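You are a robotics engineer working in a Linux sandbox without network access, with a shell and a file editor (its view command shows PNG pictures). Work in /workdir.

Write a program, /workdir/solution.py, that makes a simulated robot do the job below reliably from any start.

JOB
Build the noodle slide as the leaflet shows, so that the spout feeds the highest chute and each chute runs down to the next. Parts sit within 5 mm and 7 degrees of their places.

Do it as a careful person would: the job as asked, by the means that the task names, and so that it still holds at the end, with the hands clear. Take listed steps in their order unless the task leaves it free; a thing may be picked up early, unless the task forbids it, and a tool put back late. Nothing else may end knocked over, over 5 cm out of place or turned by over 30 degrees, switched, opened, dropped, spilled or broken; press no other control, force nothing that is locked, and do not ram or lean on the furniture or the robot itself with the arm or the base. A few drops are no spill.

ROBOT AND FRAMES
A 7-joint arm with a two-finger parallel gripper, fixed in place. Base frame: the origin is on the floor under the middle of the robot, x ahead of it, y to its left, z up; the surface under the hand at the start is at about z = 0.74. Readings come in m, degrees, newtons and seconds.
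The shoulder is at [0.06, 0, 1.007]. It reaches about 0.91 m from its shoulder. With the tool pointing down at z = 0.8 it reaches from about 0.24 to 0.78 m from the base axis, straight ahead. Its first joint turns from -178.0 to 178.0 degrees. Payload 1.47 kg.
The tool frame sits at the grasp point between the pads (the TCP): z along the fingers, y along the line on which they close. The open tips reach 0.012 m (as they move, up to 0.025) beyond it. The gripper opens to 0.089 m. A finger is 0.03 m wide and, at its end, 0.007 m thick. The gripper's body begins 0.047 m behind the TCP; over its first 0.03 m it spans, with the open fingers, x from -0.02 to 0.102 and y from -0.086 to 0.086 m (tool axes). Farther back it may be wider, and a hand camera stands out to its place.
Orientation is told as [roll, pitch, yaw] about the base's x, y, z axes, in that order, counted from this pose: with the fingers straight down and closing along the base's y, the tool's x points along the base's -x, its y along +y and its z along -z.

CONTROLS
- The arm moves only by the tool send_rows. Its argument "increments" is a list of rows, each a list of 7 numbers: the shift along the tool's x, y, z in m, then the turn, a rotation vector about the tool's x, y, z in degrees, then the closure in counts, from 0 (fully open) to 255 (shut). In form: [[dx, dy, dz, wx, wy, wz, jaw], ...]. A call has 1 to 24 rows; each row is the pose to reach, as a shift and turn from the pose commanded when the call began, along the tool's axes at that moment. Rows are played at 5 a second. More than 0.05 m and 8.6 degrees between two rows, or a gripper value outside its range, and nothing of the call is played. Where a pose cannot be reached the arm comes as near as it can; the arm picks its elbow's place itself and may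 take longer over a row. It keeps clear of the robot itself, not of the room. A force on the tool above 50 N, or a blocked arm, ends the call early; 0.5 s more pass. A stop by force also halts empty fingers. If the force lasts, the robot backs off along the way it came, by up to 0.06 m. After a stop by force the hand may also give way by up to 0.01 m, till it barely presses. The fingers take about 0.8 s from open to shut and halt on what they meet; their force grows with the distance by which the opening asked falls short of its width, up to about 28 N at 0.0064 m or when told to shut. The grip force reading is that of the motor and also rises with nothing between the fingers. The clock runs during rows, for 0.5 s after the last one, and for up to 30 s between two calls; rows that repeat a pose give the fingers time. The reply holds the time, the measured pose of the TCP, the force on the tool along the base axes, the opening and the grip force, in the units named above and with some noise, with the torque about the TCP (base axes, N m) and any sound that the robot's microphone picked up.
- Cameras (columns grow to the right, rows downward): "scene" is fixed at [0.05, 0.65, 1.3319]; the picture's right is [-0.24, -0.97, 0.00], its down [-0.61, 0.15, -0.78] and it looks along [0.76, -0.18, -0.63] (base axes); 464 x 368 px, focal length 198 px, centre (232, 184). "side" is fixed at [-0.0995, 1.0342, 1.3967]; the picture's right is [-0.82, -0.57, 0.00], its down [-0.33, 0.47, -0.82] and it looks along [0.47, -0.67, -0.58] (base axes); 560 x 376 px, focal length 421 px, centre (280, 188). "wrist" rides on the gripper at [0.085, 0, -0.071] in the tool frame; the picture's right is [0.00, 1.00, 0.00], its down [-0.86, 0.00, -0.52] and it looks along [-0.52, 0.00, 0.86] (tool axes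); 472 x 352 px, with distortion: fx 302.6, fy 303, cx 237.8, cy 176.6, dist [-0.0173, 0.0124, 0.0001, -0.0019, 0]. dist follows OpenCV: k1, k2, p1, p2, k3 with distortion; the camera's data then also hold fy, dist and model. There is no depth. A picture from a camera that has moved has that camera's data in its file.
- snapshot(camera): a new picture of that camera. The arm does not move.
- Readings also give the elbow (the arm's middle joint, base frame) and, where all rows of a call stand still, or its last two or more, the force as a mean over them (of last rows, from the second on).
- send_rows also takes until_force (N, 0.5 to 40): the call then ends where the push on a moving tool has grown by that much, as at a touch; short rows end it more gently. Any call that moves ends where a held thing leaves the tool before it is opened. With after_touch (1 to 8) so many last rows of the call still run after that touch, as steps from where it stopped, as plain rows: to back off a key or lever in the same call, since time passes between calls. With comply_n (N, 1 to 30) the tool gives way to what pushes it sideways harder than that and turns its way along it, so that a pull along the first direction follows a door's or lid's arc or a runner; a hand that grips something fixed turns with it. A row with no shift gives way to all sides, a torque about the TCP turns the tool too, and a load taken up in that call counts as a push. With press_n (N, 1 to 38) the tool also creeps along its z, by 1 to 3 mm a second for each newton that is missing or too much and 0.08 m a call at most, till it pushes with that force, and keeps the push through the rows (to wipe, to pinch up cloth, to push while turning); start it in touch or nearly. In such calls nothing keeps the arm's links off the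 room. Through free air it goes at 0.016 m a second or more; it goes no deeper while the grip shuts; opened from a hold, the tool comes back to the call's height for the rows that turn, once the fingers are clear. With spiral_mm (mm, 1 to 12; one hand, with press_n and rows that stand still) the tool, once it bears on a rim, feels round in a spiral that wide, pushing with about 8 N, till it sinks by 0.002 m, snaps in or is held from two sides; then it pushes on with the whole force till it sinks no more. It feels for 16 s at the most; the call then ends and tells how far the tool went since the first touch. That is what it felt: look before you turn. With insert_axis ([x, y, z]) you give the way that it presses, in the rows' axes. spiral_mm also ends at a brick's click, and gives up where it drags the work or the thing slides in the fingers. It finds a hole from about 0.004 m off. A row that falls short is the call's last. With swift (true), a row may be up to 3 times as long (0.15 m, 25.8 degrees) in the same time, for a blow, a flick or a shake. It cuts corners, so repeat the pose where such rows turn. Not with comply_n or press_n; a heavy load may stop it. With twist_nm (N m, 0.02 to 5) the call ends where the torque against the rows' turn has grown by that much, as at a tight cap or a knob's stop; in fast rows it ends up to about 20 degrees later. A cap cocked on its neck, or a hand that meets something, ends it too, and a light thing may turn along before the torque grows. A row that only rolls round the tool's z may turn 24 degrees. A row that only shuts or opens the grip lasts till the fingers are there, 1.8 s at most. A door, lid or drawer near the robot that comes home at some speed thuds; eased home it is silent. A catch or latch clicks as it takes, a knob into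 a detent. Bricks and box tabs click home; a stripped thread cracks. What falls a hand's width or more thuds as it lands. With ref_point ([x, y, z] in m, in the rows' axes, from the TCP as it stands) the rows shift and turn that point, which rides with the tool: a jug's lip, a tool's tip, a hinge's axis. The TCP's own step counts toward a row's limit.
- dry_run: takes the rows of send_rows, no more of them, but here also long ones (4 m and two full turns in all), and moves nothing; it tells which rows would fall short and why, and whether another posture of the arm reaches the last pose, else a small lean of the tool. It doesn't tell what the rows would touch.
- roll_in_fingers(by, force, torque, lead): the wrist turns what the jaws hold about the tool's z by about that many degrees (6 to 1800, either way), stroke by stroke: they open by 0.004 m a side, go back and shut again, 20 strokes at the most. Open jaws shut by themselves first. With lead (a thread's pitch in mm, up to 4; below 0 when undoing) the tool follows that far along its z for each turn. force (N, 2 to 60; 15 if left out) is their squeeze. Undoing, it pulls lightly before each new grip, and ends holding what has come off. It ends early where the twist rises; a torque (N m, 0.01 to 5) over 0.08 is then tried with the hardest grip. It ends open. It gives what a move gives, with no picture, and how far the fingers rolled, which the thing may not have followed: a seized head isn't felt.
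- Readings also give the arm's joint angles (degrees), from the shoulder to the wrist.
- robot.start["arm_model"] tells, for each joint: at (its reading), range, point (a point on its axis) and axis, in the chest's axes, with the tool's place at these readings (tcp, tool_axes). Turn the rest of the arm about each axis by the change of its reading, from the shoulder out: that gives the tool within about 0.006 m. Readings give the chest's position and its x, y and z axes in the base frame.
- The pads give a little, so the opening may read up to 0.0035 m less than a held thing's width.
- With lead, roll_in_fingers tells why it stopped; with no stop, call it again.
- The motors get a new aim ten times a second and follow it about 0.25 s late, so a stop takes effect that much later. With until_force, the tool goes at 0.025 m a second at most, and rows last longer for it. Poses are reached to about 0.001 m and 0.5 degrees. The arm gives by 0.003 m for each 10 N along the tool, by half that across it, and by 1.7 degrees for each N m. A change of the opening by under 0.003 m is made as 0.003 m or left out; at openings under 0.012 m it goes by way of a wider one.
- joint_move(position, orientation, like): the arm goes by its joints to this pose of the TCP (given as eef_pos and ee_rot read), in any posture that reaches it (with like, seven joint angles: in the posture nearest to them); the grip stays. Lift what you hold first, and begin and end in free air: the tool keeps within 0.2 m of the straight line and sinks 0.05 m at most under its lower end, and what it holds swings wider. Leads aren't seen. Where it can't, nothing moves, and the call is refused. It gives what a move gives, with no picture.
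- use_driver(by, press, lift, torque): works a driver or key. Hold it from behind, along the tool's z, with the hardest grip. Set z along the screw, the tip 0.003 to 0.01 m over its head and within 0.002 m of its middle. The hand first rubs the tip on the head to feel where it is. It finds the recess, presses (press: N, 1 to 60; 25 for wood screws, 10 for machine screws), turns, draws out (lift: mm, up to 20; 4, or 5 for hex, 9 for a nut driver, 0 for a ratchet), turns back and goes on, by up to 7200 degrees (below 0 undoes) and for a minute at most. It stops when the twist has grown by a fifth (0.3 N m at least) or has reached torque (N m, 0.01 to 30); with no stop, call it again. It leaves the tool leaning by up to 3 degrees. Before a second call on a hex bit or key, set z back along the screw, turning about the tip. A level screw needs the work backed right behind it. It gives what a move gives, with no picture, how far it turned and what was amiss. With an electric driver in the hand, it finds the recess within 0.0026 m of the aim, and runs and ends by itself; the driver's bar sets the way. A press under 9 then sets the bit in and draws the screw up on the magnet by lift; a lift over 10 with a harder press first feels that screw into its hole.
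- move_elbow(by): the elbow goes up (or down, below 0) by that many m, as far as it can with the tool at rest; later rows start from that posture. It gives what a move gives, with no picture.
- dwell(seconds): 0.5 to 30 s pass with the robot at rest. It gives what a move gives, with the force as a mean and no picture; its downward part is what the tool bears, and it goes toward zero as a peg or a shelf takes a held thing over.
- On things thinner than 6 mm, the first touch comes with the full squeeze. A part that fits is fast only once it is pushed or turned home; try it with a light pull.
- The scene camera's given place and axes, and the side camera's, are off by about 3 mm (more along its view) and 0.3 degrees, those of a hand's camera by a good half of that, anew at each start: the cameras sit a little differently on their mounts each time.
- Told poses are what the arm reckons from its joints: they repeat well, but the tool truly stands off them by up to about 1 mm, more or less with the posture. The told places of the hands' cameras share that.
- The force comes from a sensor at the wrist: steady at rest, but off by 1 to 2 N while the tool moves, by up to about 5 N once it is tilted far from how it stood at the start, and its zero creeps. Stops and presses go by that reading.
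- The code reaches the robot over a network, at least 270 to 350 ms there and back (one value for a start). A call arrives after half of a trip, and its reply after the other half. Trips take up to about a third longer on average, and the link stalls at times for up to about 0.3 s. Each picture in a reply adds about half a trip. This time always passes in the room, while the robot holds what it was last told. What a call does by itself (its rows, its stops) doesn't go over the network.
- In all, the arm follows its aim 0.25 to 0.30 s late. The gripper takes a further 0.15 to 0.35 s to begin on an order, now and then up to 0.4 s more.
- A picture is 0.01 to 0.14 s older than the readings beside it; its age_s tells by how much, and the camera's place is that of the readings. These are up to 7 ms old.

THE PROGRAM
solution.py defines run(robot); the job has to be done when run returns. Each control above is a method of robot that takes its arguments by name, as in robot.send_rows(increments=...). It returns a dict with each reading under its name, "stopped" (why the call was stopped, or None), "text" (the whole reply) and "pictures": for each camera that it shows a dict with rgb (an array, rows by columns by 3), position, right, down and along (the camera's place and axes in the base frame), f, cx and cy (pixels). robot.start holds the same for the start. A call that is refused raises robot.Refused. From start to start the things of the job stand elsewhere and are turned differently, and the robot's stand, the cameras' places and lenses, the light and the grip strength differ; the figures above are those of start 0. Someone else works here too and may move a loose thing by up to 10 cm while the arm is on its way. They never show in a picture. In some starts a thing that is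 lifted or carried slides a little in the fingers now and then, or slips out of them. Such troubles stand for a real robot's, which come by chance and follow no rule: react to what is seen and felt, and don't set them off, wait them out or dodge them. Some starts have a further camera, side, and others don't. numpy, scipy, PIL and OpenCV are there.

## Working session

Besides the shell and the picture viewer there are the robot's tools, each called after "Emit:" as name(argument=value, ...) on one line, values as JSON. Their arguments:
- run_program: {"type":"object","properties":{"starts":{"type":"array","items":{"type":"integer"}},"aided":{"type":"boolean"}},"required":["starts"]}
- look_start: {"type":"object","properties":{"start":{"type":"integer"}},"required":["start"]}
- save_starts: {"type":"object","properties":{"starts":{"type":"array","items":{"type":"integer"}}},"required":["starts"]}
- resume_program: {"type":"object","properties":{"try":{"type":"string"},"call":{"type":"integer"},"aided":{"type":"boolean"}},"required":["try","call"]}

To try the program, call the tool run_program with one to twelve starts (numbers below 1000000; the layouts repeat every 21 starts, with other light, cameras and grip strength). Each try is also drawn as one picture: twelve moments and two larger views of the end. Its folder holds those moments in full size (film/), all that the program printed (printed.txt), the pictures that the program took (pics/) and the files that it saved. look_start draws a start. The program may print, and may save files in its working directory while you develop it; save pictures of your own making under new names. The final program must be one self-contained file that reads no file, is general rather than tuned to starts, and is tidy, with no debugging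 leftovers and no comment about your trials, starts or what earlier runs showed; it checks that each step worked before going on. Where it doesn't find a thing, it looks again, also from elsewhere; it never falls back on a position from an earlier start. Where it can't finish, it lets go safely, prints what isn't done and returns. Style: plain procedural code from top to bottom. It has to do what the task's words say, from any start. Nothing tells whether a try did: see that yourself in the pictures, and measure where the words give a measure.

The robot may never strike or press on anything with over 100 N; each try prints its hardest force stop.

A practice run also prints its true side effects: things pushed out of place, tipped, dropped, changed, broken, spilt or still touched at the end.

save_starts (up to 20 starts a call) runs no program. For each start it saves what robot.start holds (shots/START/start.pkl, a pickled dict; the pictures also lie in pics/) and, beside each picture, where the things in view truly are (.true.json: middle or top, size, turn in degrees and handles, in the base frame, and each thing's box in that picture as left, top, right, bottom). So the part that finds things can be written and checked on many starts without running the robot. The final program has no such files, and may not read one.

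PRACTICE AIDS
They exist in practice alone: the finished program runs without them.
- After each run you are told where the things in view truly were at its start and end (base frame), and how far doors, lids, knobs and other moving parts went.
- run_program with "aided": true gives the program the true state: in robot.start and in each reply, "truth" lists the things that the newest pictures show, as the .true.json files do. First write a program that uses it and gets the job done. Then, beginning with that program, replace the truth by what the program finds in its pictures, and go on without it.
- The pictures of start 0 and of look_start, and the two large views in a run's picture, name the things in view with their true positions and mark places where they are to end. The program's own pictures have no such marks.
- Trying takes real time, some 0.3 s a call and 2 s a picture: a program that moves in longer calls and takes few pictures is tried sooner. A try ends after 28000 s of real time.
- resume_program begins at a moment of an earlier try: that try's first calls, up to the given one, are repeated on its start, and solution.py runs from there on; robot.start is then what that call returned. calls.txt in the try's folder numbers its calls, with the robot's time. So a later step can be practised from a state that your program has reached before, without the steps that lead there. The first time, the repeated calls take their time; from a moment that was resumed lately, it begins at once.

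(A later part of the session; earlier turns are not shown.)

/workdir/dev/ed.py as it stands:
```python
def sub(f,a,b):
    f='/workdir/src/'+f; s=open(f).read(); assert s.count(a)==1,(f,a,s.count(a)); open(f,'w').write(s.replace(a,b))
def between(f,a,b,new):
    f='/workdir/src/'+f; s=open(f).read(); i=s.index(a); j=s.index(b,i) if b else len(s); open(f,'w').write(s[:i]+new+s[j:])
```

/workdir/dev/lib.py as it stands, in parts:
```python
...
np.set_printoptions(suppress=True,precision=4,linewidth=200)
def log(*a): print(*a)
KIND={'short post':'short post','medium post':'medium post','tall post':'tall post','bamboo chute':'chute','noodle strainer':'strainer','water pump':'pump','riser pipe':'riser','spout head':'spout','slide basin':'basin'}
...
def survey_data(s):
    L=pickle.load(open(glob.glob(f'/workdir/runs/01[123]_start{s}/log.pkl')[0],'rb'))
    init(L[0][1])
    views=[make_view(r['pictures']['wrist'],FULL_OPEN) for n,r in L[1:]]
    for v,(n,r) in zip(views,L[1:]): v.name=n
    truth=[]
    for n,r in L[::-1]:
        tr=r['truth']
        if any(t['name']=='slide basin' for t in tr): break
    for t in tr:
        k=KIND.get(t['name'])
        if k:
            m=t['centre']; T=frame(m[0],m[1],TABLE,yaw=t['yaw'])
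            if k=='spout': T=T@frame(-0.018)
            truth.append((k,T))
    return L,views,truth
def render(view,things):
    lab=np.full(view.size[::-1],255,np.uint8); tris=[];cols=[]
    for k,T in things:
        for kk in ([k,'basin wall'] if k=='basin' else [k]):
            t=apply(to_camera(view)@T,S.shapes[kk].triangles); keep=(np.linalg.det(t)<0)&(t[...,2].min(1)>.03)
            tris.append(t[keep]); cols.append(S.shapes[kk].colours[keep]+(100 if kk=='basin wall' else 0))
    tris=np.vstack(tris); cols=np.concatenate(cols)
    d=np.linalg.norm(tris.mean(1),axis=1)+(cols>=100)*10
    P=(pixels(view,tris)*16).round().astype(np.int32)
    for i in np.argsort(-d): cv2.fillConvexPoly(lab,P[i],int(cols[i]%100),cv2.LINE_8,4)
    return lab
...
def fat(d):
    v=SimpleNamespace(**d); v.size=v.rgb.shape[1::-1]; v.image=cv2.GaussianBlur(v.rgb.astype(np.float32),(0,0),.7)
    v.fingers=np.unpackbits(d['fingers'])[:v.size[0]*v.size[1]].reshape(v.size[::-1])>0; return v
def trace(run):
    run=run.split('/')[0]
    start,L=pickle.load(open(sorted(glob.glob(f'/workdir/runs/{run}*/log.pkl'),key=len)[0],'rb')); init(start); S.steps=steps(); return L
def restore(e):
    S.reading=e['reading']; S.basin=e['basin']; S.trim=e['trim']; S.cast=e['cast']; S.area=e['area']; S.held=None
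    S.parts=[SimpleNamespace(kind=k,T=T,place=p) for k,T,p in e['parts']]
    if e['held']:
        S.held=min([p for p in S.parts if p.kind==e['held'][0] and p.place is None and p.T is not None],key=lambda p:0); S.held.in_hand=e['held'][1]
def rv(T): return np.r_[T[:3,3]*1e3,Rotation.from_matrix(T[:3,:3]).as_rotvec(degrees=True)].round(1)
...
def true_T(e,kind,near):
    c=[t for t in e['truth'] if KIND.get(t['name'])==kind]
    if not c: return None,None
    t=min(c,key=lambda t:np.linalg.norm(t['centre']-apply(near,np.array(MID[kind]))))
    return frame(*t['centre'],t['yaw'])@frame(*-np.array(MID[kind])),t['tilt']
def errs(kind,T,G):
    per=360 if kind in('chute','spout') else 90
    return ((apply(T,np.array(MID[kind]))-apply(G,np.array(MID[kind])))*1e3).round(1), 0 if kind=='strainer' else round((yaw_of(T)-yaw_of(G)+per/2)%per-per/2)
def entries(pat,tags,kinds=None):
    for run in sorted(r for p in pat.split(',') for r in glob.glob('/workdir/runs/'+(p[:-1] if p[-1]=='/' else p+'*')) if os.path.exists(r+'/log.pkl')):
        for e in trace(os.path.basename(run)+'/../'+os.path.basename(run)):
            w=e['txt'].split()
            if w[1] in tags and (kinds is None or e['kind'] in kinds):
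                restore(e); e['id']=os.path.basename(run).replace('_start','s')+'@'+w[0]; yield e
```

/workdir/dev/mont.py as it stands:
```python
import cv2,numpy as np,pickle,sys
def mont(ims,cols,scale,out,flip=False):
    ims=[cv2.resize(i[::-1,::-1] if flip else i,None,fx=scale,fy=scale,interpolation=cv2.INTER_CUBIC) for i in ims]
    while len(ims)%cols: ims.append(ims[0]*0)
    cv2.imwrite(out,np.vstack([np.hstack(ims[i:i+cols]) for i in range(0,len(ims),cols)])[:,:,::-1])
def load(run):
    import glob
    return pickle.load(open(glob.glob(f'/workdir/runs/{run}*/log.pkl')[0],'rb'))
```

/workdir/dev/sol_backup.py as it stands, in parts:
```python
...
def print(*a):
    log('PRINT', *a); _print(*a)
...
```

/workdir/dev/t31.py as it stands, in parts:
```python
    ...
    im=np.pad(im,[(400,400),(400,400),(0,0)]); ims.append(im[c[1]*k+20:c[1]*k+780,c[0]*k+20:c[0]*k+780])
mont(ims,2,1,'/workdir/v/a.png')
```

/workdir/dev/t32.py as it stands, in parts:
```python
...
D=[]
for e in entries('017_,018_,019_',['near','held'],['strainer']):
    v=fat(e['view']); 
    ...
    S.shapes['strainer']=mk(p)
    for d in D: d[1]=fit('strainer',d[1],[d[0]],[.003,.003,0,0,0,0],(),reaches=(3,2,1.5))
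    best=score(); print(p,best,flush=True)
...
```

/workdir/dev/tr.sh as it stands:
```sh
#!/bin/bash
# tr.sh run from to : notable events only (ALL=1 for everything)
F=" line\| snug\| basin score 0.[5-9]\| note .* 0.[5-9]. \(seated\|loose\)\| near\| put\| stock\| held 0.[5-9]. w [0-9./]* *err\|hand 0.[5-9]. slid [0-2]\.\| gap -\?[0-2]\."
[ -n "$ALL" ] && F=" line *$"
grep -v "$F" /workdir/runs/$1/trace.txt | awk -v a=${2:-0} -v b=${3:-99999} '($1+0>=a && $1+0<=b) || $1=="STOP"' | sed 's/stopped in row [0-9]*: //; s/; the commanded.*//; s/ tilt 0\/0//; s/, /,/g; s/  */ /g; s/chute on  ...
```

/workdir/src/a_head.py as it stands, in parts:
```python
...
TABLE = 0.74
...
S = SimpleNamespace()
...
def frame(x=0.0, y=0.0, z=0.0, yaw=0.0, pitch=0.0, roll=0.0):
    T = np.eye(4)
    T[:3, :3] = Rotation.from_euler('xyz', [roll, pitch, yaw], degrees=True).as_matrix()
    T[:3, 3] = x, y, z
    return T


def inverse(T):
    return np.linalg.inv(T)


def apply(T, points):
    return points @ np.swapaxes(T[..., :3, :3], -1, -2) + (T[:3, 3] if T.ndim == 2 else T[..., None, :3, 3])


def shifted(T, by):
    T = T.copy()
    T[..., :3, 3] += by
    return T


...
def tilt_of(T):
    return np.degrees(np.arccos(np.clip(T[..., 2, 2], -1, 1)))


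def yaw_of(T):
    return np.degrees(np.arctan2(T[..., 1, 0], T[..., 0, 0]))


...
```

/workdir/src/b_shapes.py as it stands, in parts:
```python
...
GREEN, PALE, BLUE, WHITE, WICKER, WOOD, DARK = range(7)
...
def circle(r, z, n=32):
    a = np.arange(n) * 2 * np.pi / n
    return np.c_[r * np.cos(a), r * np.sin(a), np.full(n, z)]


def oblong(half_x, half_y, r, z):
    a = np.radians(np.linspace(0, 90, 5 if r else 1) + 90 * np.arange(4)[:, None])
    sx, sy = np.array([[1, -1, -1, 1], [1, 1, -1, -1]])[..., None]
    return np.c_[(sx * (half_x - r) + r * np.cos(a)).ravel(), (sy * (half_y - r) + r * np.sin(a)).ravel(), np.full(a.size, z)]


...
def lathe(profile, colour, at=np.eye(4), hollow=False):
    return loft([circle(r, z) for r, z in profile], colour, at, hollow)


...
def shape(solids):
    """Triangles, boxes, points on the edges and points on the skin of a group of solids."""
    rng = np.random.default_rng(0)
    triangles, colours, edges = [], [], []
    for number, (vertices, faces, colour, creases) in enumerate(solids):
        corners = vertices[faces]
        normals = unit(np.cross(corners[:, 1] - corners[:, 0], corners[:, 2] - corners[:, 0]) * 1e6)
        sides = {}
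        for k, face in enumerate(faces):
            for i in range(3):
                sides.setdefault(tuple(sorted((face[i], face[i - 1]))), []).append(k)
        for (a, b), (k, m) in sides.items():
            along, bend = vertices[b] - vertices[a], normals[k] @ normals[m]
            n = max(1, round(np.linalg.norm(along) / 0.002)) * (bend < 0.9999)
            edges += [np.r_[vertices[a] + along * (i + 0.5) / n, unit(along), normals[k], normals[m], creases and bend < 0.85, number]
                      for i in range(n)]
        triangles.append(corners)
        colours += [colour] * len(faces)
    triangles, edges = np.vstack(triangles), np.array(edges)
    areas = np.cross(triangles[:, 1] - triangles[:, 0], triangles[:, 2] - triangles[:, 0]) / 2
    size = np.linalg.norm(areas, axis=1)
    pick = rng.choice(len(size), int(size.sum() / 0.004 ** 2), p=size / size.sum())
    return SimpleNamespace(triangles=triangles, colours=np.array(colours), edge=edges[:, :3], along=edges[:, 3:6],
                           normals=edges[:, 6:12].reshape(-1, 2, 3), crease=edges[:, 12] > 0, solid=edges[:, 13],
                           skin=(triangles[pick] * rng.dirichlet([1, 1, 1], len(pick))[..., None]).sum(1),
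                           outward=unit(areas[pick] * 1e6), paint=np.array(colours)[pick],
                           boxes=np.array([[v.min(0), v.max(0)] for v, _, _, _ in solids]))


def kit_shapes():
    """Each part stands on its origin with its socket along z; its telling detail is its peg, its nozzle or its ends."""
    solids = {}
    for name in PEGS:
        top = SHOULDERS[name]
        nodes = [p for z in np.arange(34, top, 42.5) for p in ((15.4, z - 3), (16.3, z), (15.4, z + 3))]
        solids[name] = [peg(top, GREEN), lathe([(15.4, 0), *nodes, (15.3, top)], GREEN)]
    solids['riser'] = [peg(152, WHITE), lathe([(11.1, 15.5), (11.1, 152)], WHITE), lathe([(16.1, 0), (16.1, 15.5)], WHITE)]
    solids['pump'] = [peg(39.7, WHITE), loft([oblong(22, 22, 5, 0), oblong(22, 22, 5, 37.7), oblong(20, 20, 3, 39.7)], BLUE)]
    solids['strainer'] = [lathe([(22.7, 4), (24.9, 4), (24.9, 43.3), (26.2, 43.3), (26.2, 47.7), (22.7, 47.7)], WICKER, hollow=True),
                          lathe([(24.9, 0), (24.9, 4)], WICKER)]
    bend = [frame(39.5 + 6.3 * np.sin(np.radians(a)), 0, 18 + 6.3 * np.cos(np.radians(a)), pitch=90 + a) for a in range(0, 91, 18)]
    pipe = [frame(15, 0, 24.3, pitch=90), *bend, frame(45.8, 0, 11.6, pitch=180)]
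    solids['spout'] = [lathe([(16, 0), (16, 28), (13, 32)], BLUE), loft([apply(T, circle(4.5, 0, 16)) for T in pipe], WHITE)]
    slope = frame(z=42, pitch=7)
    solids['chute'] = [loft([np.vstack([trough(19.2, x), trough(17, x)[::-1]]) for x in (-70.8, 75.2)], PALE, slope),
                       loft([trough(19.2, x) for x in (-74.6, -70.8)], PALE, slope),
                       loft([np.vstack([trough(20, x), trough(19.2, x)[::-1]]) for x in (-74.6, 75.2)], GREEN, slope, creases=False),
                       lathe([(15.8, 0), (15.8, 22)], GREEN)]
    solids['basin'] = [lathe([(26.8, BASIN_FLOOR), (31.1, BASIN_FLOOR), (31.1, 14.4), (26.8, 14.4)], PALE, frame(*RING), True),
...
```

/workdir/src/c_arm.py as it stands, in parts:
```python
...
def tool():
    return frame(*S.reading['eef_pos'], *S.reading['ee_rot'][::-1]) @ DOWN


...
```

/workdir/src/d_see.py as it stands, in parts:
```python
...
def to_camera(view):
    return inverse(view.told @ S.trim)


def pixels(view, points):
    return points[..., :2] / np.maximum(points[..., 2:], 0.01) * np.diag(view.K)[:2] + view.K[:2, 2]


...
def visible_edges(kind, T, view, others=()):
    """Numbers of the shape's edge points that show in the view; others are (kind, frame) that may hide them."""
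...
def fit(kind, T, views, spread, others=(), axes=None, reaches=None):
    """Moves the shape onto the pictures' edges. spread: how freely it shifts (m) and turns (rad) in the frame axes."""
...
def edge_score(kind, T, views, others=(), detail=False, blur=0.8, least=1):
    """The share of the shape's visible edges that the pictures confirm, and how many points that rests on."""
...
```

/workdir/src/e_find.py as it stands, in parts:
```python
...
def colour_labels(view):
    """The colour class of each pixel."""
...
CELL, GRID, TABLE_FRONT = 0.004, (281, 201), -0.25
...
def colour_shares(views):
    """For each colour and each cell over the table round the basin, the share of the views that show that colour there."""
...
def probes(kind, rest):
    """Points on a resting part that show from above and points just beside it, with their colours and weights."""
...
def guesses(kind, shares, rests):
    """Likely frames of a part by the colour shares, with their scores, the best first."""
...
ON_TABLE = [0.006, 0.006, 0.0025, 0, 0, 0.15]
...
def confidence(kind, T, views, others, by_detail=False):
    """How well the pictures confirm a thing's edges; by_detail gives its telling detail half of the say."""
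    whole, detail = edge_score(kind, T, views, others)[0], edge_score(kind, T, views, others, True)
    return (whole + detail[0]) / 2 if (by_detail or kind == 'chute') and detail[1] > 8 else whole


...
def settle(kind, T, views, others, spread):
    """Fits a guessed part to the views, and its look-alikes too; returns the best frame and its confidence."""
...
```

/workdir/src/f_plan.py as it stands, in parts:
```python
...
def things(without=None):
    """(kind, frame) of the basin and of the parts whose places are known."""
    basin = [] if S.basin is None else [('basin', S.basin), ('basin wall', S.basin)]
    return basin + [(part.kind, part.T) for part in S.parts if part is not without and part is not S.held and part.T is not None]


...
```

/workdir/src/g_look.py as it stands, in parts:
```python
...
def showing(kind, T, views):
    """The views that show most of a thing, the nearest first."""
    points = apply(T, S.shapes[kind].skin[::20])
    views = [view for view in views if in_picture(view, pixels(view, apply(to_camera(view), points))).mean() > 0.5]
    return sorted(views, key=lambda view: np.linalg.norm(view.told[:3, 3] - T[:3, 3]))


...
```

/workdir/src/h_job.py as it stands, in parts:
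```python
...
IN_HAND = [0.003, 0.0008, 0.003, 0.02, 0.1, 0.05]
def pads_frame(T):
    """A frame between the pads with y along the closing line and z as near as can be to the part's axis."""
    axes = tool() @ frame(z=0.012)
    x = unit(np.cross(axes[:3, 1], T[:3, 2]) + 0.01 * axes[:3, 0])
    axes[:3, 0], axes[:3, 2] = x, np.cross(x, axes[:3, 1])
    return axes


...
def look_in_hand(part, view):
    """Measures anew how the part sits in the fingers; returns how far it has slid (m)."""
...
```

```bash
cd /workdir/dev && sed -i 's/\[.003,.003,0,0,0,0\],(),reaches=(3,2,1.5))/[.003,.003,.0007,.003,.003,0],(),frame(*d[1][:2,3],TABLE))/; s/^    for d in D: d\[1\]=fit(.strainer.,d\[1\]/    for d in D: d[1]=fit("strainer",frame(*d[1][:2,3],TABLE)/' t32.py && cat >> t32.py <<'E'
ims=[]
for v,T,h in [D[i] for i in (0,1,9,13)]:
    c=pixels(v,apply(to_camera(v)@T,np.array([0,0,.027]))).astype(int); r=55 if not h else 95
    k=int(760/2/r)
    im=cv2.resize(v.rgb,None,fx=k,fy=k,interpolation=cv2.INTER_CUBIC)
    sh=visible_edges('strainer',T,v); P=(pixels(v,apply(to_camera(v)@T,S.shapes['strainer'].edge[sh]))+.5)*k-.5
    for q in P: cv2.circle(im,(int(round(q[0])),int(round(q[1]))),2,(255,0,0),-1)
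    im=np.pad(im,[(400,400),(400,400),(0,0)]); ims.append(im[c[1]*k+20:c[1]*k+780,c[0]*k+20:c[0]*k+780])
mont(ims,2,.7,'/workdir/v/a.png')
print([round(edge_score('strainer',T,[v])[0],2) for v,T,h in D])
E
python t32.py | sed 's/np.float64//g'
```

```text
old 0.43616984253870283
[25.  23.   3.   6.  24.5 24.7  1.5 24.4 46.   2.   0. ] 0.4884335667043384
[24.6 23.   3.   5.6 24.9 24.7  1.5 24.4 46.   2.   0. ] 0.5095817687334785
[24.6    23.      2.2     5.3333 25.1667 24.7     1.5    24.4    46.      2.      0.    ] 0.5145871219799046
[24.6    23.      2.2     5.3333 25.1667 24.7     1.5    24.4    46.      2.      0.    ] 0.5145871219799046
[[-2.3 -0.3 -0.9 -0.5  4.6 -0. ]
 [-0.1  0.1  0.   0.1  0.2  0.1]
 [ 0.   0.   2.6 -1.1  0.1  0.1]
 [ 2.8 -0.8  1.5 -0.7 -2.4 -0.1]
 [ 0.6  0.2  3.6  0.  -0.7 -0.1]
 [ 2.8 -0.7  1.5 -0.6 -2.5 -0.5]
 [ 0.  -0.1 -0.1 -0.2 -0.   0.1]
 [ 2.9 -0.5  1.5 -0.4 -2.8 -0. ]
 [-0.1 -0.1  0.1 -0.2  0.1  0.3]
 [ 0.   1.2 -2.5 -0.3 -0.5  0. ]
 [-0.1  0.  -0.1 -0.1 -0.   0.1]
 [ 0.   0.3  0.   0.4 -0.1 -0.2]]
[(0.57), (0.36), (0.56), (0.6), (0.5), (0.5), (0.54), (0.53), (0.51), (0.42), (0.52), (0.53), (0.57), (0.56), (0.46), (0.46), (0.5), (0.53), (0.48), (0.49), (0.54), (0.52), (0.58), (0.53)]
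```

View /workdir/v/a.png

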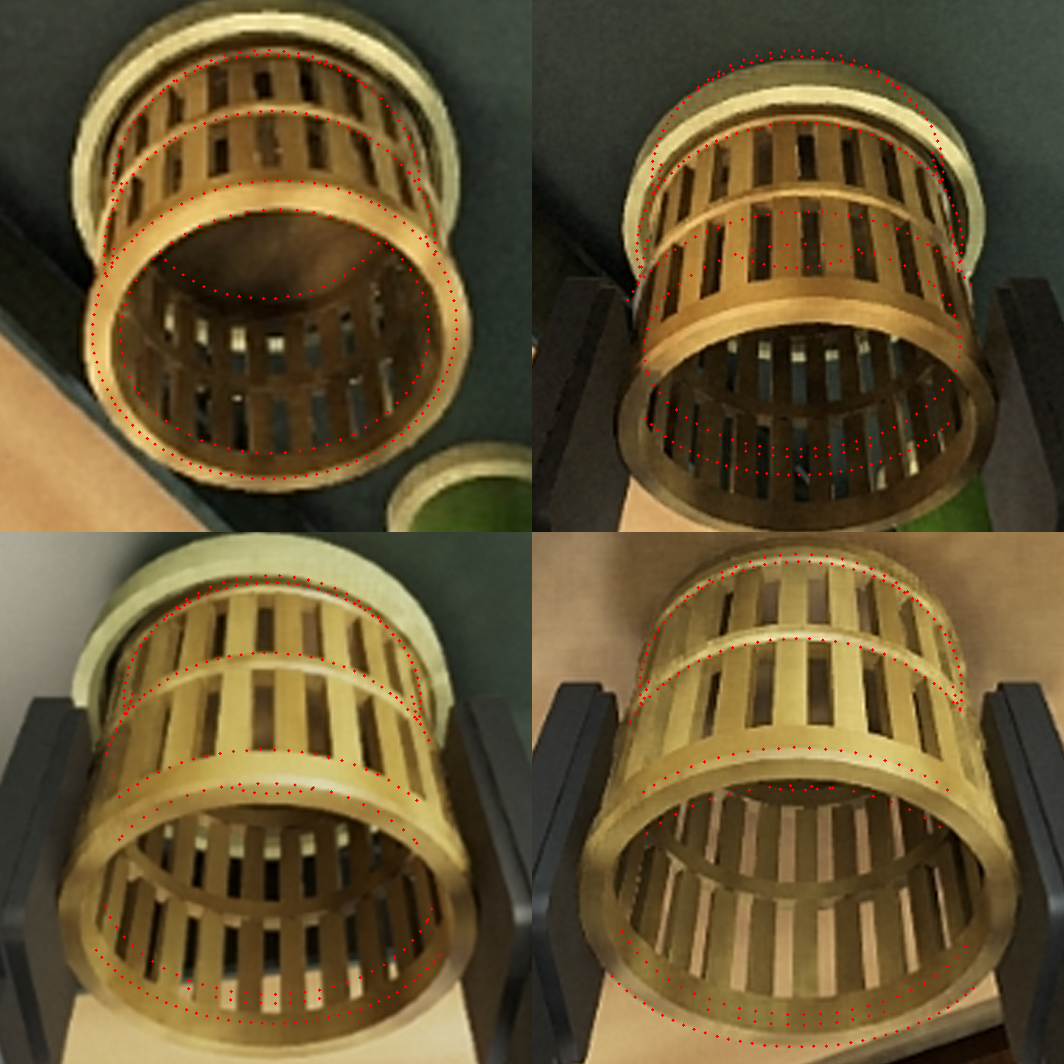

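```bash
cd /workdir/dev && cat > t32.py <<'E'
from lib import *
D=[]
for e in entries('017_,018_,019_',['near','held'],['strainer']):
    v=fat(e['view']); 
    if e['T'] is None: continue
    if 'near' in e['txt']: T=e['T']
    G,_=true_T(e,'strainer',T)
    if G is None or abs(G[2,3]-TABLE)>.002: continue
    v.told=v.told@S.trim
    D.append([v,frame(*T[:2,3],TABLE),'held' in e['txt']])
S.trim=np.eye(4); print(len(D))
def mk(p):
    ro,ri,fl,zb,zm,rh,m,r1,r2,z1,z2,c=p
    hoop=lambda z:[(ro,z-m),(rh,z-m*.5),(rh,z+m*.5),(ro,z+m)]
    return shape([lathe([(ro,0),*hoop(zb),*hoop(zm),(ro,z1),(r2,z1),(r2,z2-c),(r2-c,z2),(r1,z2),(ri,fl)],WICKER)])
def score(): return np.mean([edge_score('strainer',T,[v],blur=.8)[0] for v,T,h in D])
def refits():
    for d in D: d[1]=fit("strainer",frame(*d[1][:2,3],TABLE),[d[0]],[.003,.003,.0005,.003,.003,0],(),frame(*d[1][:2,3],TABLE))
refits();print('old',score())
p=np.array([24.8,23,3,5.5,24.5,26,1.3,22.7,26.2,43,48,.8])
for it in range(4):
    S.shapes['strainer']=mk(p); refits()
    best=score(); print(p,best,flush=True)
    for i in range(len(p)):
        for s in (.4/(1+it*.5),-.4/(1+it*.5)):
            moved=False
            while True:
                q=p.copy(); q[i]+=s; S.shapes['strainer']=mk(q); c=score()
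                if c>best+.0003: p,best,moved=q,c,True
                else: break
            if moved: break
S.shapes['strainer']=mk(p); print(p,best)
print(np.array([rv(fit('strainer',T,[v],IN_HAND,(),frame(*(T[:3,3]+[0,0,.03])))@inverse(T)@frame(*T[:3,3]))-rv(frame(*T[:3,3])) for v,T,h in D if h]))
ims=[]
for v,T,h in [D[i] for i in (-1,-2,-3,-5)]:
    c=pixels(v,apply(to_camera(v)@T,np.array([0,0,.03]))).astype(int); r=55 if not h else 95
    k=int(760/2/r)
    im=cv2.resize(v.rgb,None,fx=k,fy=k,interpolation=cv2.INTER_CUBIC)
    sh=visible_edges('strainer',T,v); P=(pixels(v,apply(to_camera(v)@T,S.shapes['strainer'].edge[sh]))+.5)*k-.5
    for q in P: cv2.circle(im,(int(round(q[0])),int(round(q[1]))),2,(255,0,0),-1)
    im=np.pad(im,[(400,400),(400,400),(0,0)]); ims.append(im[c[1]*k+20:c[1]*k+780,c[0]*k+20:c[0]*k+780])
mont(ims,2,.7,'/workdir/v/a.png')
print([round(edge_score('strainer',T,[v])[0],2) for v,T,h in D])
E
python t32.py | sed 's/np.float64//g'
```

```text
26
old 0.5503116206188898
[24.8 23.   3.   5.5 24.5 26.   1.3 22.7 26.2 43.  48.   0.8] 0.5596646100588362
[24.8 23.   3.4  5.1 24.5 26.   1.3 22.7 26.2 43.4 48.   0.4] 0.574853634501126
[24.8    23.      3.4     5.1    24.5    26.      1.0333 22.7    26.2    43.4    48.      0.4   ] 0.5766047316633162
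[24.8    23.      3.4     5.1    24.5    26.      1.0333 22.9    26.2    43.4    48.      0.4   ] 0.5774552368200166
[24.8    23.      3.4     5.1    24.34   26.      1.0333 22.9    26.36   43.4    48.      0.56  ] 0.5882736998430483
[[-0.2 -0.2  0.2 -0.4  0.1 -0.1]
 [-0.8  0.2  0.4 -0.1  0.6  0. ]
 [-0.3 -0.1  0.1 -0.1  0.2  0.1]
 [ 0.3  0.   0.   0.2 -0.4  0.1]
 [-0.1  0.   0.1 -0.1 -0.   0.1]
 [-0.4  0.  -0.1 -0.   0.3 -0.6]
 [-0.5 -0.1 -0.1 -0.2  0.3  0. ]
 [-0.5 -0.2 -0.1 -0.4  0.5  0. ]
 [-0.3 -0.5 -0.1 -0.6  0.1 -0. ]
 [ 0.1  0.1  0.   0.2 -0.1  0.1]
 [ 0.  -0.3  0.2 -0.1  0.   0.1]
 [-0.1 -0.2  0.  -0.4  0.1 -0.4]
 [-0.2  0.   0.  -0.   0.1  0.1]]
[(0.59), (0.55), (0.63), (0.56), (0.63), (0.6), (0.65), (0.62), (0.59), (0.55), (0.59), (0.59), (0.58), (0.59), (0.63), (0.6), (0.48), (0.52), (0.59), (0.61), (0.56), (0.56), (0.61), (0.59), (0.64), (0.6)]
```

View /workdir/v/a.png

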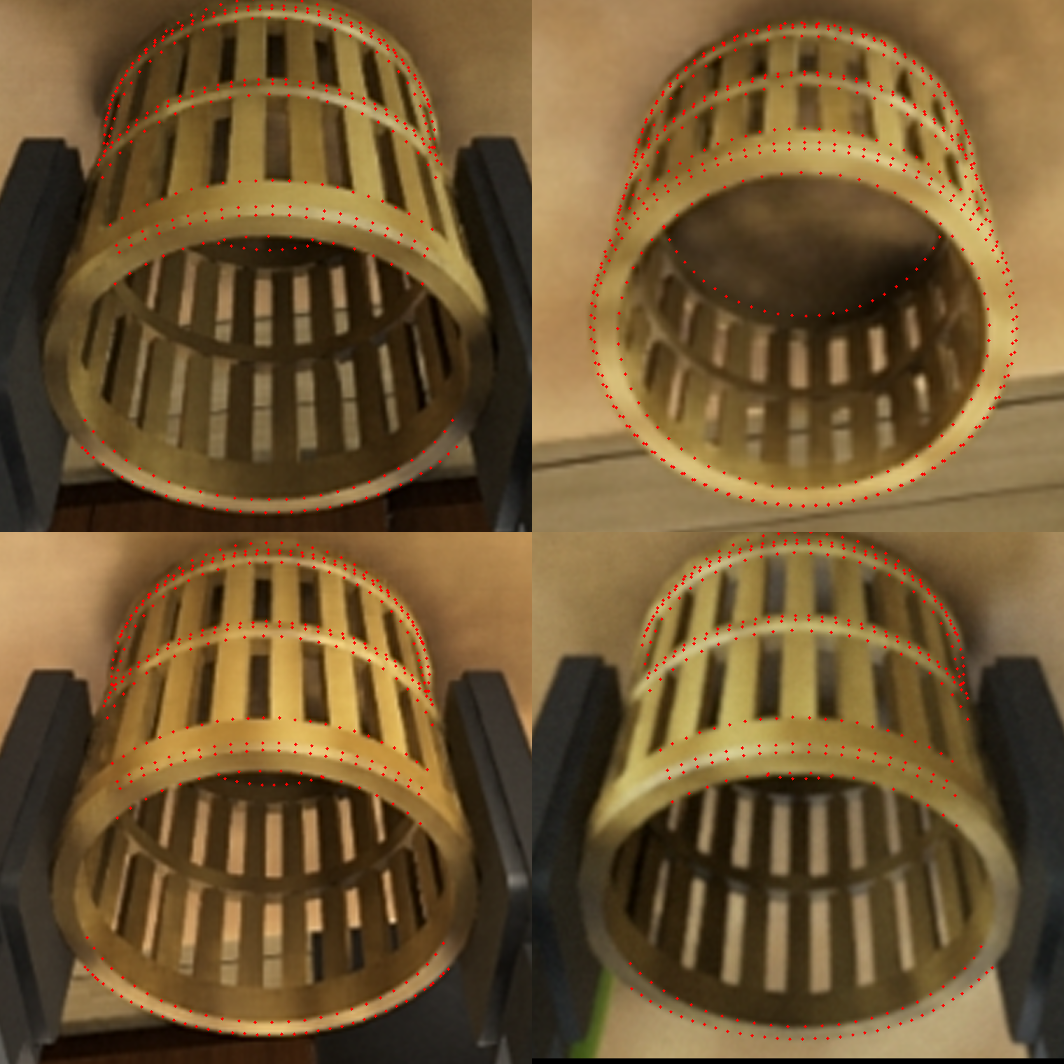

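```bash
cd /workdir/dev && python - <<'E'
from ed import *
between('b_shapes.py',"    solids['strainer'] =","    bend = [","""    hoops = [point for z in (5.1, 24.4) for point in ((24.8, z - 1), (26, z - 0.5), (26, z + 0.5), (24.8, z + 1))]
    solids['strainer'] = [lathe([(24.8, 0), *hoops, (24.8, 43.4), (26.3, 43.4), (26.3, 47.5), (25.8, 48), (22.9, 48), (23, 3.4)], WICKER)]
""")
sub('b_shapes.py',""", paint=np.array(colours)[pick],
                           boxes=np.array([[v.min(0), v.max(0)] for v, _, _, _ in solids]))""",""", paint=np.array(colours)[pick])""")
sub('b_shapes.py',"triangles=triangles, colours=np.array(colours), ","triangles=triangles, ")
E
grep -n "\.boxes\|\.colours" ../src/*.py; cat t24.py; cat > t33.py <<'E'
from lib import *
import sys
log=lambda *a,**k:None
for run in sorted(glob.glob('/workdir/runs/01[89]_*')):
  for e in entries(os.path.basename(run)+'/',['held','hand'],sys.argv[1:]):
    v=fat(e['view']); 
    if 'held' in e['txt']:
        part=SimpleNamespace(kind=e['kind'],T=None,place=None); T=frame(*e['T'][:2,3],TABLE,yaw_of(e['T'])); others=things()[:2]
        axes=pads_frame(T); T = fit(part.kind, T, [v], [0.003, 0.0015, 0.001, 0.005, 0.005, 0.12], others, axes)
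        seen = fit(part.kind, T, [v], IN_HAND, others, axes)
        part.score=confidence(part.kind,seen,[v],others); part.in_hand, part.bias=inverse(tool())@T,inverse(seen)@T
        print(e['id'],'held %.2f %.2f'%(part.score,confidence(part.kind,T,[v],others)),rv(part.bias),end=' | ')
    else:
        S.held=[p for p in S.parts if p.kind==part.kind][0]
        t=time.time(); slid=look_in_hand(part,v); T=tool()@part.in_hand; G,tilt=true_T(e,part.kind,T)
        print('slid %.1f'%(slid*1e3),errs(part.kind,T,G)[0],'tilt %.0f/%d %.1fs'%(tilt_of(T),tilt,time.time()-t),end=' | ')
  print()
E
python t33.py strainer
```

```text
from lib import *
rng=np.random.default_rng(0); res={}
for e in entries('014,017',('held',)):
    k=e['kind']; G,tilt=true_T(e,k,e['T'])
    if G is None or tilt>1 or np.linalg.norm(errs(k,e['T'],G)[0])>25: continue
    v=fat(e['view']); others=[o for o in things() if np.linalg.norm(o[1][:3,3]-e['T'][:3,3])>.02 or o[0]!=k]
    for r in range(2):
        T=shifted(G,np.r_[rng.normal(0,.001,2),0])@frame(yaw={'chute':180*r,'pump':0,'strainer':0,'spout':0}.get(k,rng.uniform(-45,45))+rng.normal(0,2))
        T,sc=settle(k,T,[v],others,[.003,.002,.0015,.005,.005,.12],pads_frame(T)); d,y=errs(k,T,G)
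        res.setdefault(k,[]).append((sc,y))
        if np.linalg.norm(d[:2])>5 or abs(y)>2 or sc<.45: print(e['id'],e['txt'].split()[1],k,d,y,'%.2f'%sc)
for k in res: print(k,np.percentile(np.array(res[k])[:,0],[0,50]).round(2),np.std(np.array(res[k])[:,1]).round(1))

019s22@92 held 0.61 0.60 [-0.3  0.2 -0.   0.3  0.3 -0.1] | 
019s24@98 held 0.52 0.51 [-0.5  0.2  0.1  0.1  0.6  0.2] | Traceback (most recent call last):
  File "/workdir/dev/t33.py", line 15, in <module>
    t=time.time(); slid=look_in_hand(part,v); T=tool()@part.in_hand; G,tilt=true_T(e,part.kind,T)
                        ~~~~~~~~~~~~^^^^^^^^
  File "/workdir/src/h_job.py", line 78, in look_in_hand
    log('hand %.2f slid %.1f' % (score, slid * 1e3), part=part, T=after, view=view)
    ~~~^^^^^^^^^^^^^^^^^^^^^^^^^^^^^^^^^^^^^^^^^^^^^^^^^^^^^^^^^^^^^^^^^^^^^^^^^^^^
TypeError: log() got an unexpected keyword argument 'part'
```

```bash
cd /workdir/dev && sed -i 's/^def log(\*a): print(\*a)/LOG=[]\ndef log(*a,**k): LOG.append(" ".join(map(str,a)))/' lib.py && sed -i '/^log=lambda/d; s/print(.slid %.1f.%(slid\*1e3),/print(LOG[-1][5:],/; s/01\[89\]_/01[789]_/' t33.py && python t33.py strainer
```

```text
017s0@102 held 0.56 0.55 [-0.2  0.1 -0.1  0.1  0.4  0.4] | 0.56 slid 2.8 [-0.9  3.4  2.3] tilt 1/0 0.0s | 017s0@431 held 0.42 0.40 [-0.5  0.4  0.9  0.1  0.3 -0.3] | 0.41 slid 48.5 [-10.2  -9.7 -29.3] tilt 32/3 11.8s | 
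017s1@81 held 0.58 0.57 [ 0.1 -0.1 -0.1 -0.2 -0.   0.3] | 0.53 slid 2.9 [-3.2 -1.   0.3] tilt 2/0 0.0s | 0.53 slid 0.5 [-2.6 -1.4 -1.2] tilt 17/14 0.0s | 
017s17@130 held 0.60 0.60 [-0.1  0.1 -0.   0.1  0.3  0.1] | 0.57 slid 0.6 [0.7 1.9 0.8] tilt 0/0 0.0s | 017s17@684 held 0.50 0.44 [-4.6  1.7  2.8  2.   6.2 -0. ] | 0.60 slid 17.1 [3.7 2.  3.8] tilt 6/2 12.1s | 017s17@917 held 0.50 0.47 [-1.9  2.5  0.5  3.1  2.8  0.2] | 0.62 slid 13.7 [3.6 0.4 1.6] tilt 1/5 11.4s | 
017s2@77 held 0.62 0.61 [ 0.1 -0.1  0.  -0.1 -0.3  0.3] | 0.59 slid 1.3 [0.3 0.5 1.1] tilt 0/0 0.0s | 
017s8@78 held 0.55 0.55 [-0.1 -0.   0.  -0.   0.1 -0.1] | 0.45 slid 2.6 [-1.7  0.7  0.3] tilt 1/0 9.5s | 
017s9@78 held 0.60 0.59 [-0.   0.2  0.1  0.2  0.  -0.1] | 0.56 slid 2.2 [ 1.1 -2.8  0.8] tilt 1/0 0.0s | 017s9@155 held 0.48 0.43 [-0.3  3.5  1.9  4.1 -0.2  0.5] | 0.54 slid 12.8 [ 2.1 -1.6  1.6] tilt 4/0 10.4s | 0.56 slid 1.9 [ 2.5 -2.3  2.5] tilt 4/1 0.0s | 017s9@211 held 0.58 0.59 [-0.1  0.1  0.   0.1  0.1  0.2] | 0.58 slid 1.4 [ 1.2 -2.2  1.4] tilt 1/0 0.0s | 

019s22@92 held 0.61 0.60 [-0.3  0.2 -0.   0.3  0.3 -0.1] | 
019s24@98 held 0.52 0.51 [-0.5  0.2  0.1  0.1  0.6  0.2] | 0.46 slid 15.2 [-1.4  1.2  0.1] tilt 3/3 9.5s | 0.50 slid 2.1 [0.4 0.6 1. ] tilt 16/15 0.0s | 0.50 slid 0.8 [0.3 0.8 0.5] tilt 14/13 0.0s | 
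019s25@97 held 0.61 0.60 [ 0.1 -0.  -0.  -0.1 -0.2 -0.1] | 0.57 slid 0.8 [-0.6  0.2  1.1] tilt 3/3 0.0s | 0.63 slid 0.9 [-0.5 -0.4  0.5] tilt 2/2 0.0s | 
019s27@98 held 0.55 0.55 [-0.2 -0.  -0.1  0.   0.1 -0.1] | 0.53 slid 1.5 [ 0.3 -1.6  2.1] tilt 2/3 0.0s | 0.61 slid 1.9 [-0.8 -2.   0.3] tilt 2/1 0.0s | 
019s33@141 held 0.60 0.58 [-0.2  0.1  0.   0.1  0.4  0.2] | 0.59 slid 1.9 [ 1.2 -0.5  0.8] tilt 1/0 0.0s | 0.61 slid 2.1 [0.6 0.4 0.3] tilt 1/1 0.0s | 
019s36@99 held 0.60 0.59 [ 0.   0.1  0.   0.1 -0.   0. ] | 0.57 slid 0.4 [-2.6  0.9  0.5] tilt 3/3 0.0s | 0.64 slid 1.7 [-3.   0.8  0.2] tilt 0/0 0.0s | 
```

```bash
cd /workdir/dev && cat > t34.py <<'E'
from lib import *
for run in sorted(glob.glob('/workdir/runs/01[4-9]_*')+glob.glob('/workdir/runs/0[2-9]*')):
    if not os.path.exists(run+'/log.pkl') or not os.path.exists(run+'/trace.txt'): continue
    if 'slipped' not in open(run+'/trace.txt').read(): continue
    start,L=pickle.load(open(run+'/log.pkl','rb')); held=None
    for i,e in enumerate(L):
        if ' held ' in e['txt']: held=e
        if 'slipped' in e['txt'] and held:
            k=held['kind']; d=np.subtract(e['reading']['eef_pos'],held['reading']['eef_pos'])
            later=next((x for x in L[i:] if 'stock' in x['txt']),L[-1]); 
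            c=[t for t in later['truth'] or [] if KIND.get(t['name'])==k]
            t=c and min(c,key=lambda t:np.linalg.norm(np.subtract(t['centre'],e['reading']['eef_pos'])))
            print(os.path.basename(run),k,'dt %.0f'%(e['reading']['time']-held['reading']['time']),(d*1e3).round(),t and (((t['centre']-held['T'][:3,3])*1e3).round(),t['tilt']))
E
python t34.py; ls ../runs | tr '\n' ' '
```

```text
019_start22 strainer dt 5 [ 0.  1. 57.] (array([11.,  4., 24.]), 0)
019_start24 pump dt 2 [ 0.  1. 18.] (array([ 3., -2., 27.]), 0)
003_start12 004_start5 005_start5 006_start5 007_start5 008_start8 009_start8 010_start15 010_start17 011_start15 011_start17 012_start0 012_start1 012_start2 012_start3 012_start4 012_start5 012_start6 012_start7 012_start8 012_start9 013_start10 013_start11 013_start12 013_start13 013_start14 013_start16 013_start18 013_start19 013_start20 014_start10 015_start10 016_start10 017_start0 017_start1 017_start17 017_start2 017_start8 017_start9 018_start10 019_start22 019_start24 019_start25 019_start27 019_start33 019_start36 
```

```bash
cd /workdir && dev/tr.sh 019_start33 | cut -c1-2500; cd dev; cat t25.py
```

```text
 10 basin score 0.24 1151 [-1.3 0.8 0.1] 1.3|127 survey|127 == strainer seat 0.6 grip 0.0|157 == pump seat 4.4 grip 4.2|188 == short post seat 1.7 grip 0.2|212 gap 9.9|215 press 0.0: -0.9 [ 0.2 -0.9]|224 == medium post seat 0.8 grip 0.2|253 gap 8.9|257 press 0.0: -0.2 [-0.3 -0.3]|266 basin score 0.44 627 [-0.3 -0.6 -0.4] -0.4|266 == tall post seat 0.0 grip 0.0|301 == short post seat 0.6 grip 0.0|332 == medium post seat 0.6 grip 0.2|380 basin score 0.49 416 [ 0.4 -0.2 -0.2] 0.1|380 PRINT no chute in sight|438 note chute 0.43 loose err [-16,215,7] yaw 18 tilt 9/0|438 PRINT no way to take the chute|477 note chute 0.30 lost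 err [-60,217,4] yaw 15 tilt 12/0|477 == tall post seat 5.4 grip 2.1|525 basin score 0.45 428 [ 0.1 -0.2 -0.1] -0.3|525 == riser seat 3.8 grip 0.2|555 hand 0.63 slid 3.0 err [1,1,4] yaw -2 tilt 1/1|560 gap 3.3|563 press 0.0: 3.3 [0.5 0.3]|572 == spout seat 1.6 grip 0.0|626 PRINT the noodle slide is built|626 end
from lib import *
def log(*a,**k): pass
import lib; lib.log=log
for run in sys.argv[1:]:
    L=trace(run); e=[e for e in L if e['txt'].split()[1]=='survey'][0]; restore(e); views=[fat(d) for d in e['views']]; S.mirages=[]
    t0=time.time()
    for p in S.parts: p.T=p.place=None
    search_parts(views,False); out=[]
    truth=[x['truth'] for x in L if x['truth'] and float(x['txt'].split()[0])<=float(e['txt'].split()[0])+30]
    for p in S.parts:
        if p.T is None: out.append(p.kind+' LOST'); continue
        best=min((errs(p.kind,p.T,true_T(dict(truth=t),p.kind,p.T)[0]) for t in truth if true_T(dict(truth=t),p.kind,p.T)[0] is not None),key=lambda r:np.linalg.norm(r[0]),default=(0,0))
        out.append('%s %.0f/%d/%.2f'%(p.kind[:2],np.linalg.norm(best[0]),best[1],confidence(p.kind,p.T,showing(p.kind,p.T,views)[:5],things(p))))
    print(run,len(views),' '.join(out),'%.0fs'%(time.time()-t0))
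```

```bash
cd /workdir/dev && cat > t35.py <<'E'
from lib import *
for e in entries('019_start33/',['survey']):
    views=[fat(v) for v in e['views']]; S.mirages=[]
    print(len(views),rv(S.area),[p.kind for p in S.parts if p.T is None])
    allt=[t for x in trace('019_start33') if x['truth'] for t in x['truth'] if 'chute' in t['name'] and t['centre'][2]<.77]
    cs={tuple(np.round(t['centre'],2)):t for t in allt}; restore(e)
    for c,t in cs.items():
        G=frame(*t['centre'][:2],TABLE,t['yaw']); vs=showing('chute',G,views)
        print(c,rv(inverse(S.area)@G),len(vs),vs and round(confidence('chute',G,vs[:5],[]),2))
    for v in views: print(round(edge_score('basin',S.basin,[v],[('basin wall',S.basin)])[0],2),end=' ')
    mont([v.rgb for v in views[:12]],4,.8,'/workdir/v/a.png')
E
python t35.py | sed 's/np.float64//g'
```

```text
22 [600.1 -24.  740.   -0.   -0.  -90. ] ['chute']
((0.49), (0.26), (0.77)) [-283.9 -106.3    0.     0.     0.   152. ] 11 0.58
((0.63), (0.24), (0.77)) [-264.    33.7    0.     0.     0.    10. ] 10 0.47
((0.8), (0.25), (0.77)) [-274.1  196.7    0.     0.     0.    73. ] 9 0.54
((0.5), (0.26), (0.77)) [-283.9 -105.3    0.     0.     0.   152. ] 11 0.68
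0.8 0.67 0.77 0.7 0.69 0.67 0.68 0.62 0.6 0.68 0.73 0.71 0.74 0.68 0.77 0.71 0.53 0.7 0.68 0.71 0.67 0.71 
```

View /workdir/v/a.png

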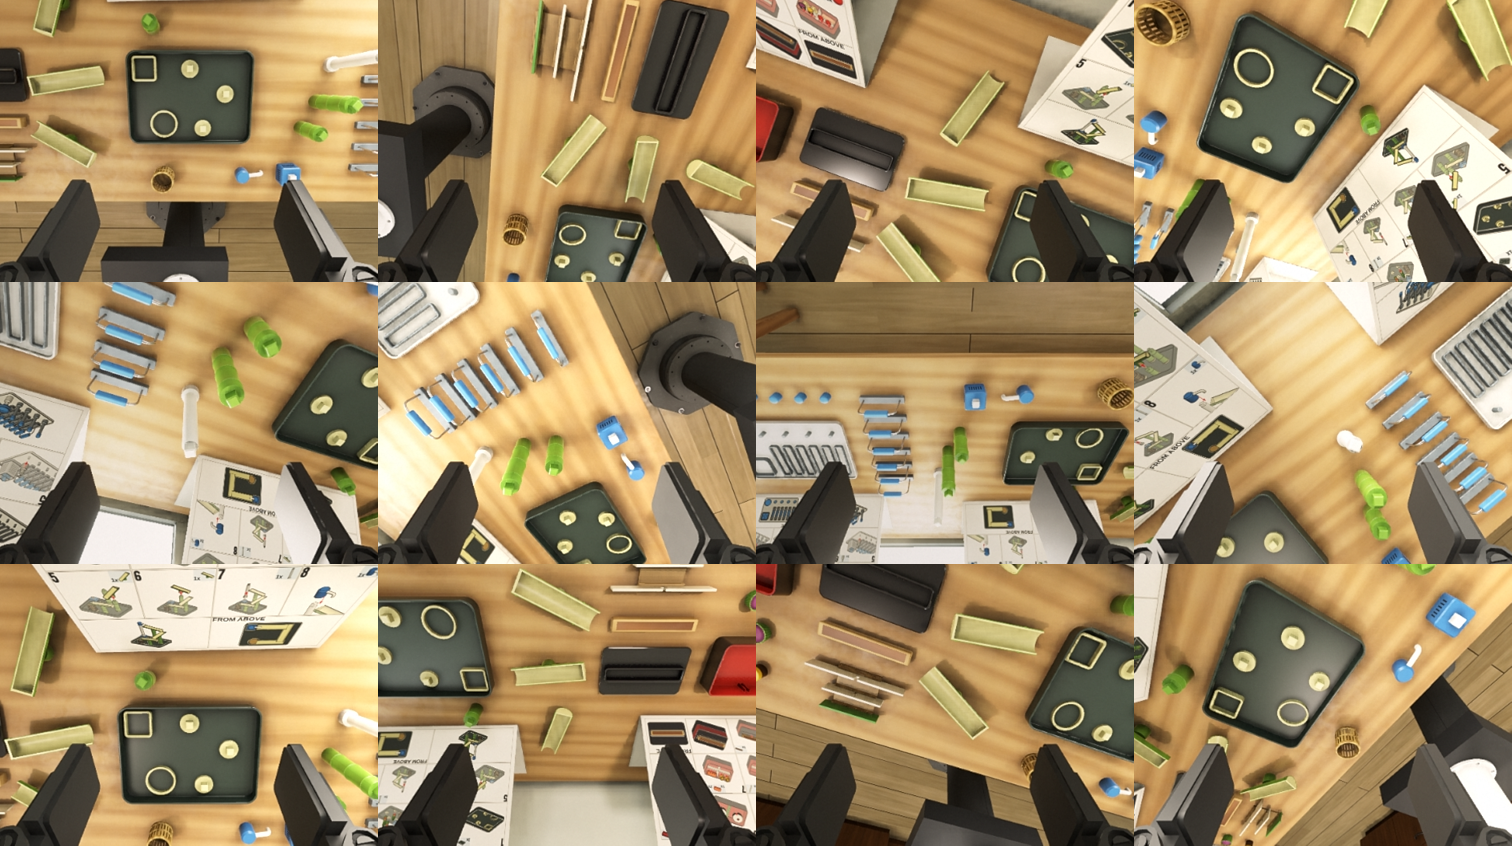

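```bash
cd /workdir/dev && cat > t35.py <<'E'
from lib import *
for e in entries('019_start33/',['survey']):
    views=[fat(v) for v in e['views']][:18]; S.mirages=[]
    print([(p.kind,p.T is not None and rv(inverse(S.area)@p.T)[[0,1,5]].tolist()) for p in S.parts if p.kind=='chute'])
    shares=colour_shares(views)
    for c,T in guesses('chute',shares,[(0,0)])[:12]:
        U,s=settle('chute',T,views,[],ON_TABLE)
        print('%.2f'%c,rv(inverse(S.area)@T)[[0,1,5]],rv(inverse(S.area)@U)[[0,1,2,5]],'%.2f'%s)
    pal=np.array([(0,200,0),(200,255,150),(0,0,255),(255,255,255),(255,128,0),(120,80,40),(0,0,0)],np.uint8)
    mont([pal[colour_labels(views[i])] for i in (1,2,8)],3,1,'/workdir/v/a.png'); print(S.cast)
E
python t35.py | sed 's/np.float64//g'
```

```text
[('chute', [-261.9, 33.3, 9.2]), ('chute', [-284.8, -105.2, 152.0]), ('chute', False)]
0.29 [-264.   32.   10.] [-262.    33.3    0.     9.2] 0.74
0.27 [-284. -108.  150.] [-284.7 -105.1    0.3  152. ] 0.77
0.25 [-296.  212.   80.] [-315.2  185.     0.7   73.3] 0.26
0.22 [-268.   32. -170.] [-262.    33.3    0.     9.2] 0.74
0.21 [-500.  256.  100.] [-493.5  253.5    2.2  -78.6] 0.28
0.20 [-252.   92.  -50.] [-249.6   83.4   -4.6  127.9] 0.27
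0.19 [-316.  -32.  -90.] [-313.4  -31.7    2.2  -90.2] 0.31
0.19 [-488.  328.   10.] [-501.6  338.    -1.6    5.6] 0.23
0.19 [-276. -108.  -30.] [-284.7 -105.1    0.3  152. ] 0.77
0.19 [-556.  332.   -0.] [-552.1  328.4   -2.3   18.7] 0.28
0.18 [-140.   40.   -0.] [-150.    50.    -1.9 -172.4] 0.30
0.18 [-204.   44. -170.] [-263.6   32.8   -2.6 -168.7] 0.45
[ 0.0491 -0.0201]
```

View /workdir/v/a.png

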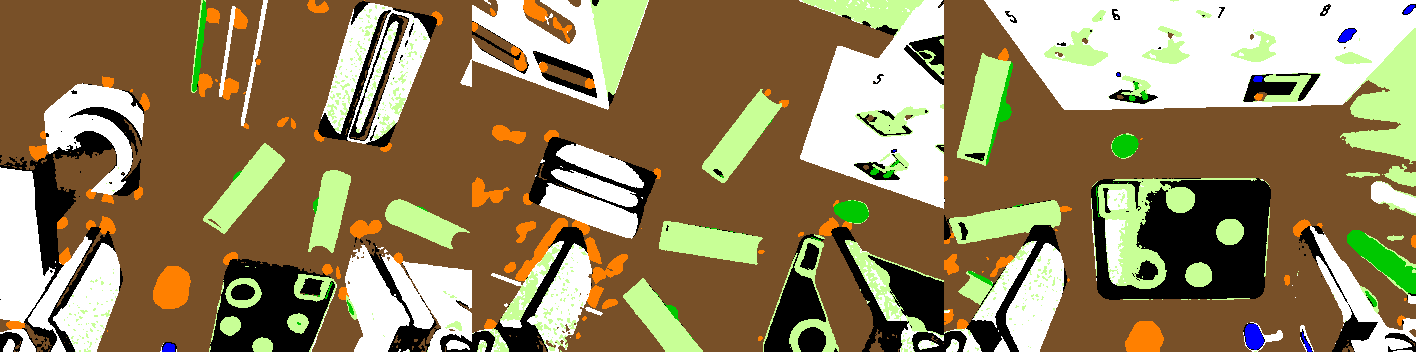

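```bash
cd /workdir/dev && cat > t35.py <<'E'
from lib import *
for e in entries('019_start33/',['survey']):
    views=[fat(v) for v in e['views']][:18]; S.mirages=[]
    shares=colour_shares(views)
    im=[np.dstack([shares[GREEN,k],shares[PALE,k],shares[WHITE,k]])[::-1]*255 for k in (6,8,10,12)]
    G=frame(-.2741,.1967,0,73)
    for i in im:
        for p in apply(G,oblong(.075,.02,0,0)): i[int(round(100-p[1]/CELL)),int(round(140+p[0]/CELL))]=(255,0,0)
    mont([i[10:150,10:150].astype(np.uint8) for i in im],4,2.6,'/workdir/v/a.png')
    pts,col,w=probes('chute',np.eye(4))
    for dx in range(-30,15,5):
        c=(apply(shifted(G,[dx/1e3,0,0]),pts)/CELL).round().astype(int)+(140,100,0); s=shares[col,c[:,2],c[:,1],c[:,0]]*w
        print(dx,[round(float(s[(col==k)&(w*g>0)].sum()),2) for k in (GREEN,PALE) for g in (1,-1)],round(float(s.sum()),2))
    print([((col==k)&(w*g>0)).sum() for k in (GREEN,PALE) for g in (1,-1)])
E
python t35.py | sed 's/np.int64//g'
```

```text
-30 [0.0, -0.01, 0.36, -0.16] 0.19
-25 [0.0, -0.02, 0.43, -0.23] 0.18
-20 [0.0, -0.02, 0.49, -0.3] 0.17
-15 [0.01, -0.02, 0.54, -0.39] 0.14
-10 [0.01, -0.06, 0.57, -0.47] 0.06
-5 [0.02, -0.04, 0.61, -0.45] 0.14
0 [0.05, -0.03, 0.67, -0.45] 0.23
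5 [0.05, -0.02, 0.54, -0.47] 0.1
10 [0.04, -0.02, 0.42, -0.49] -0.05
[(25), (44), (125), (106)]
```

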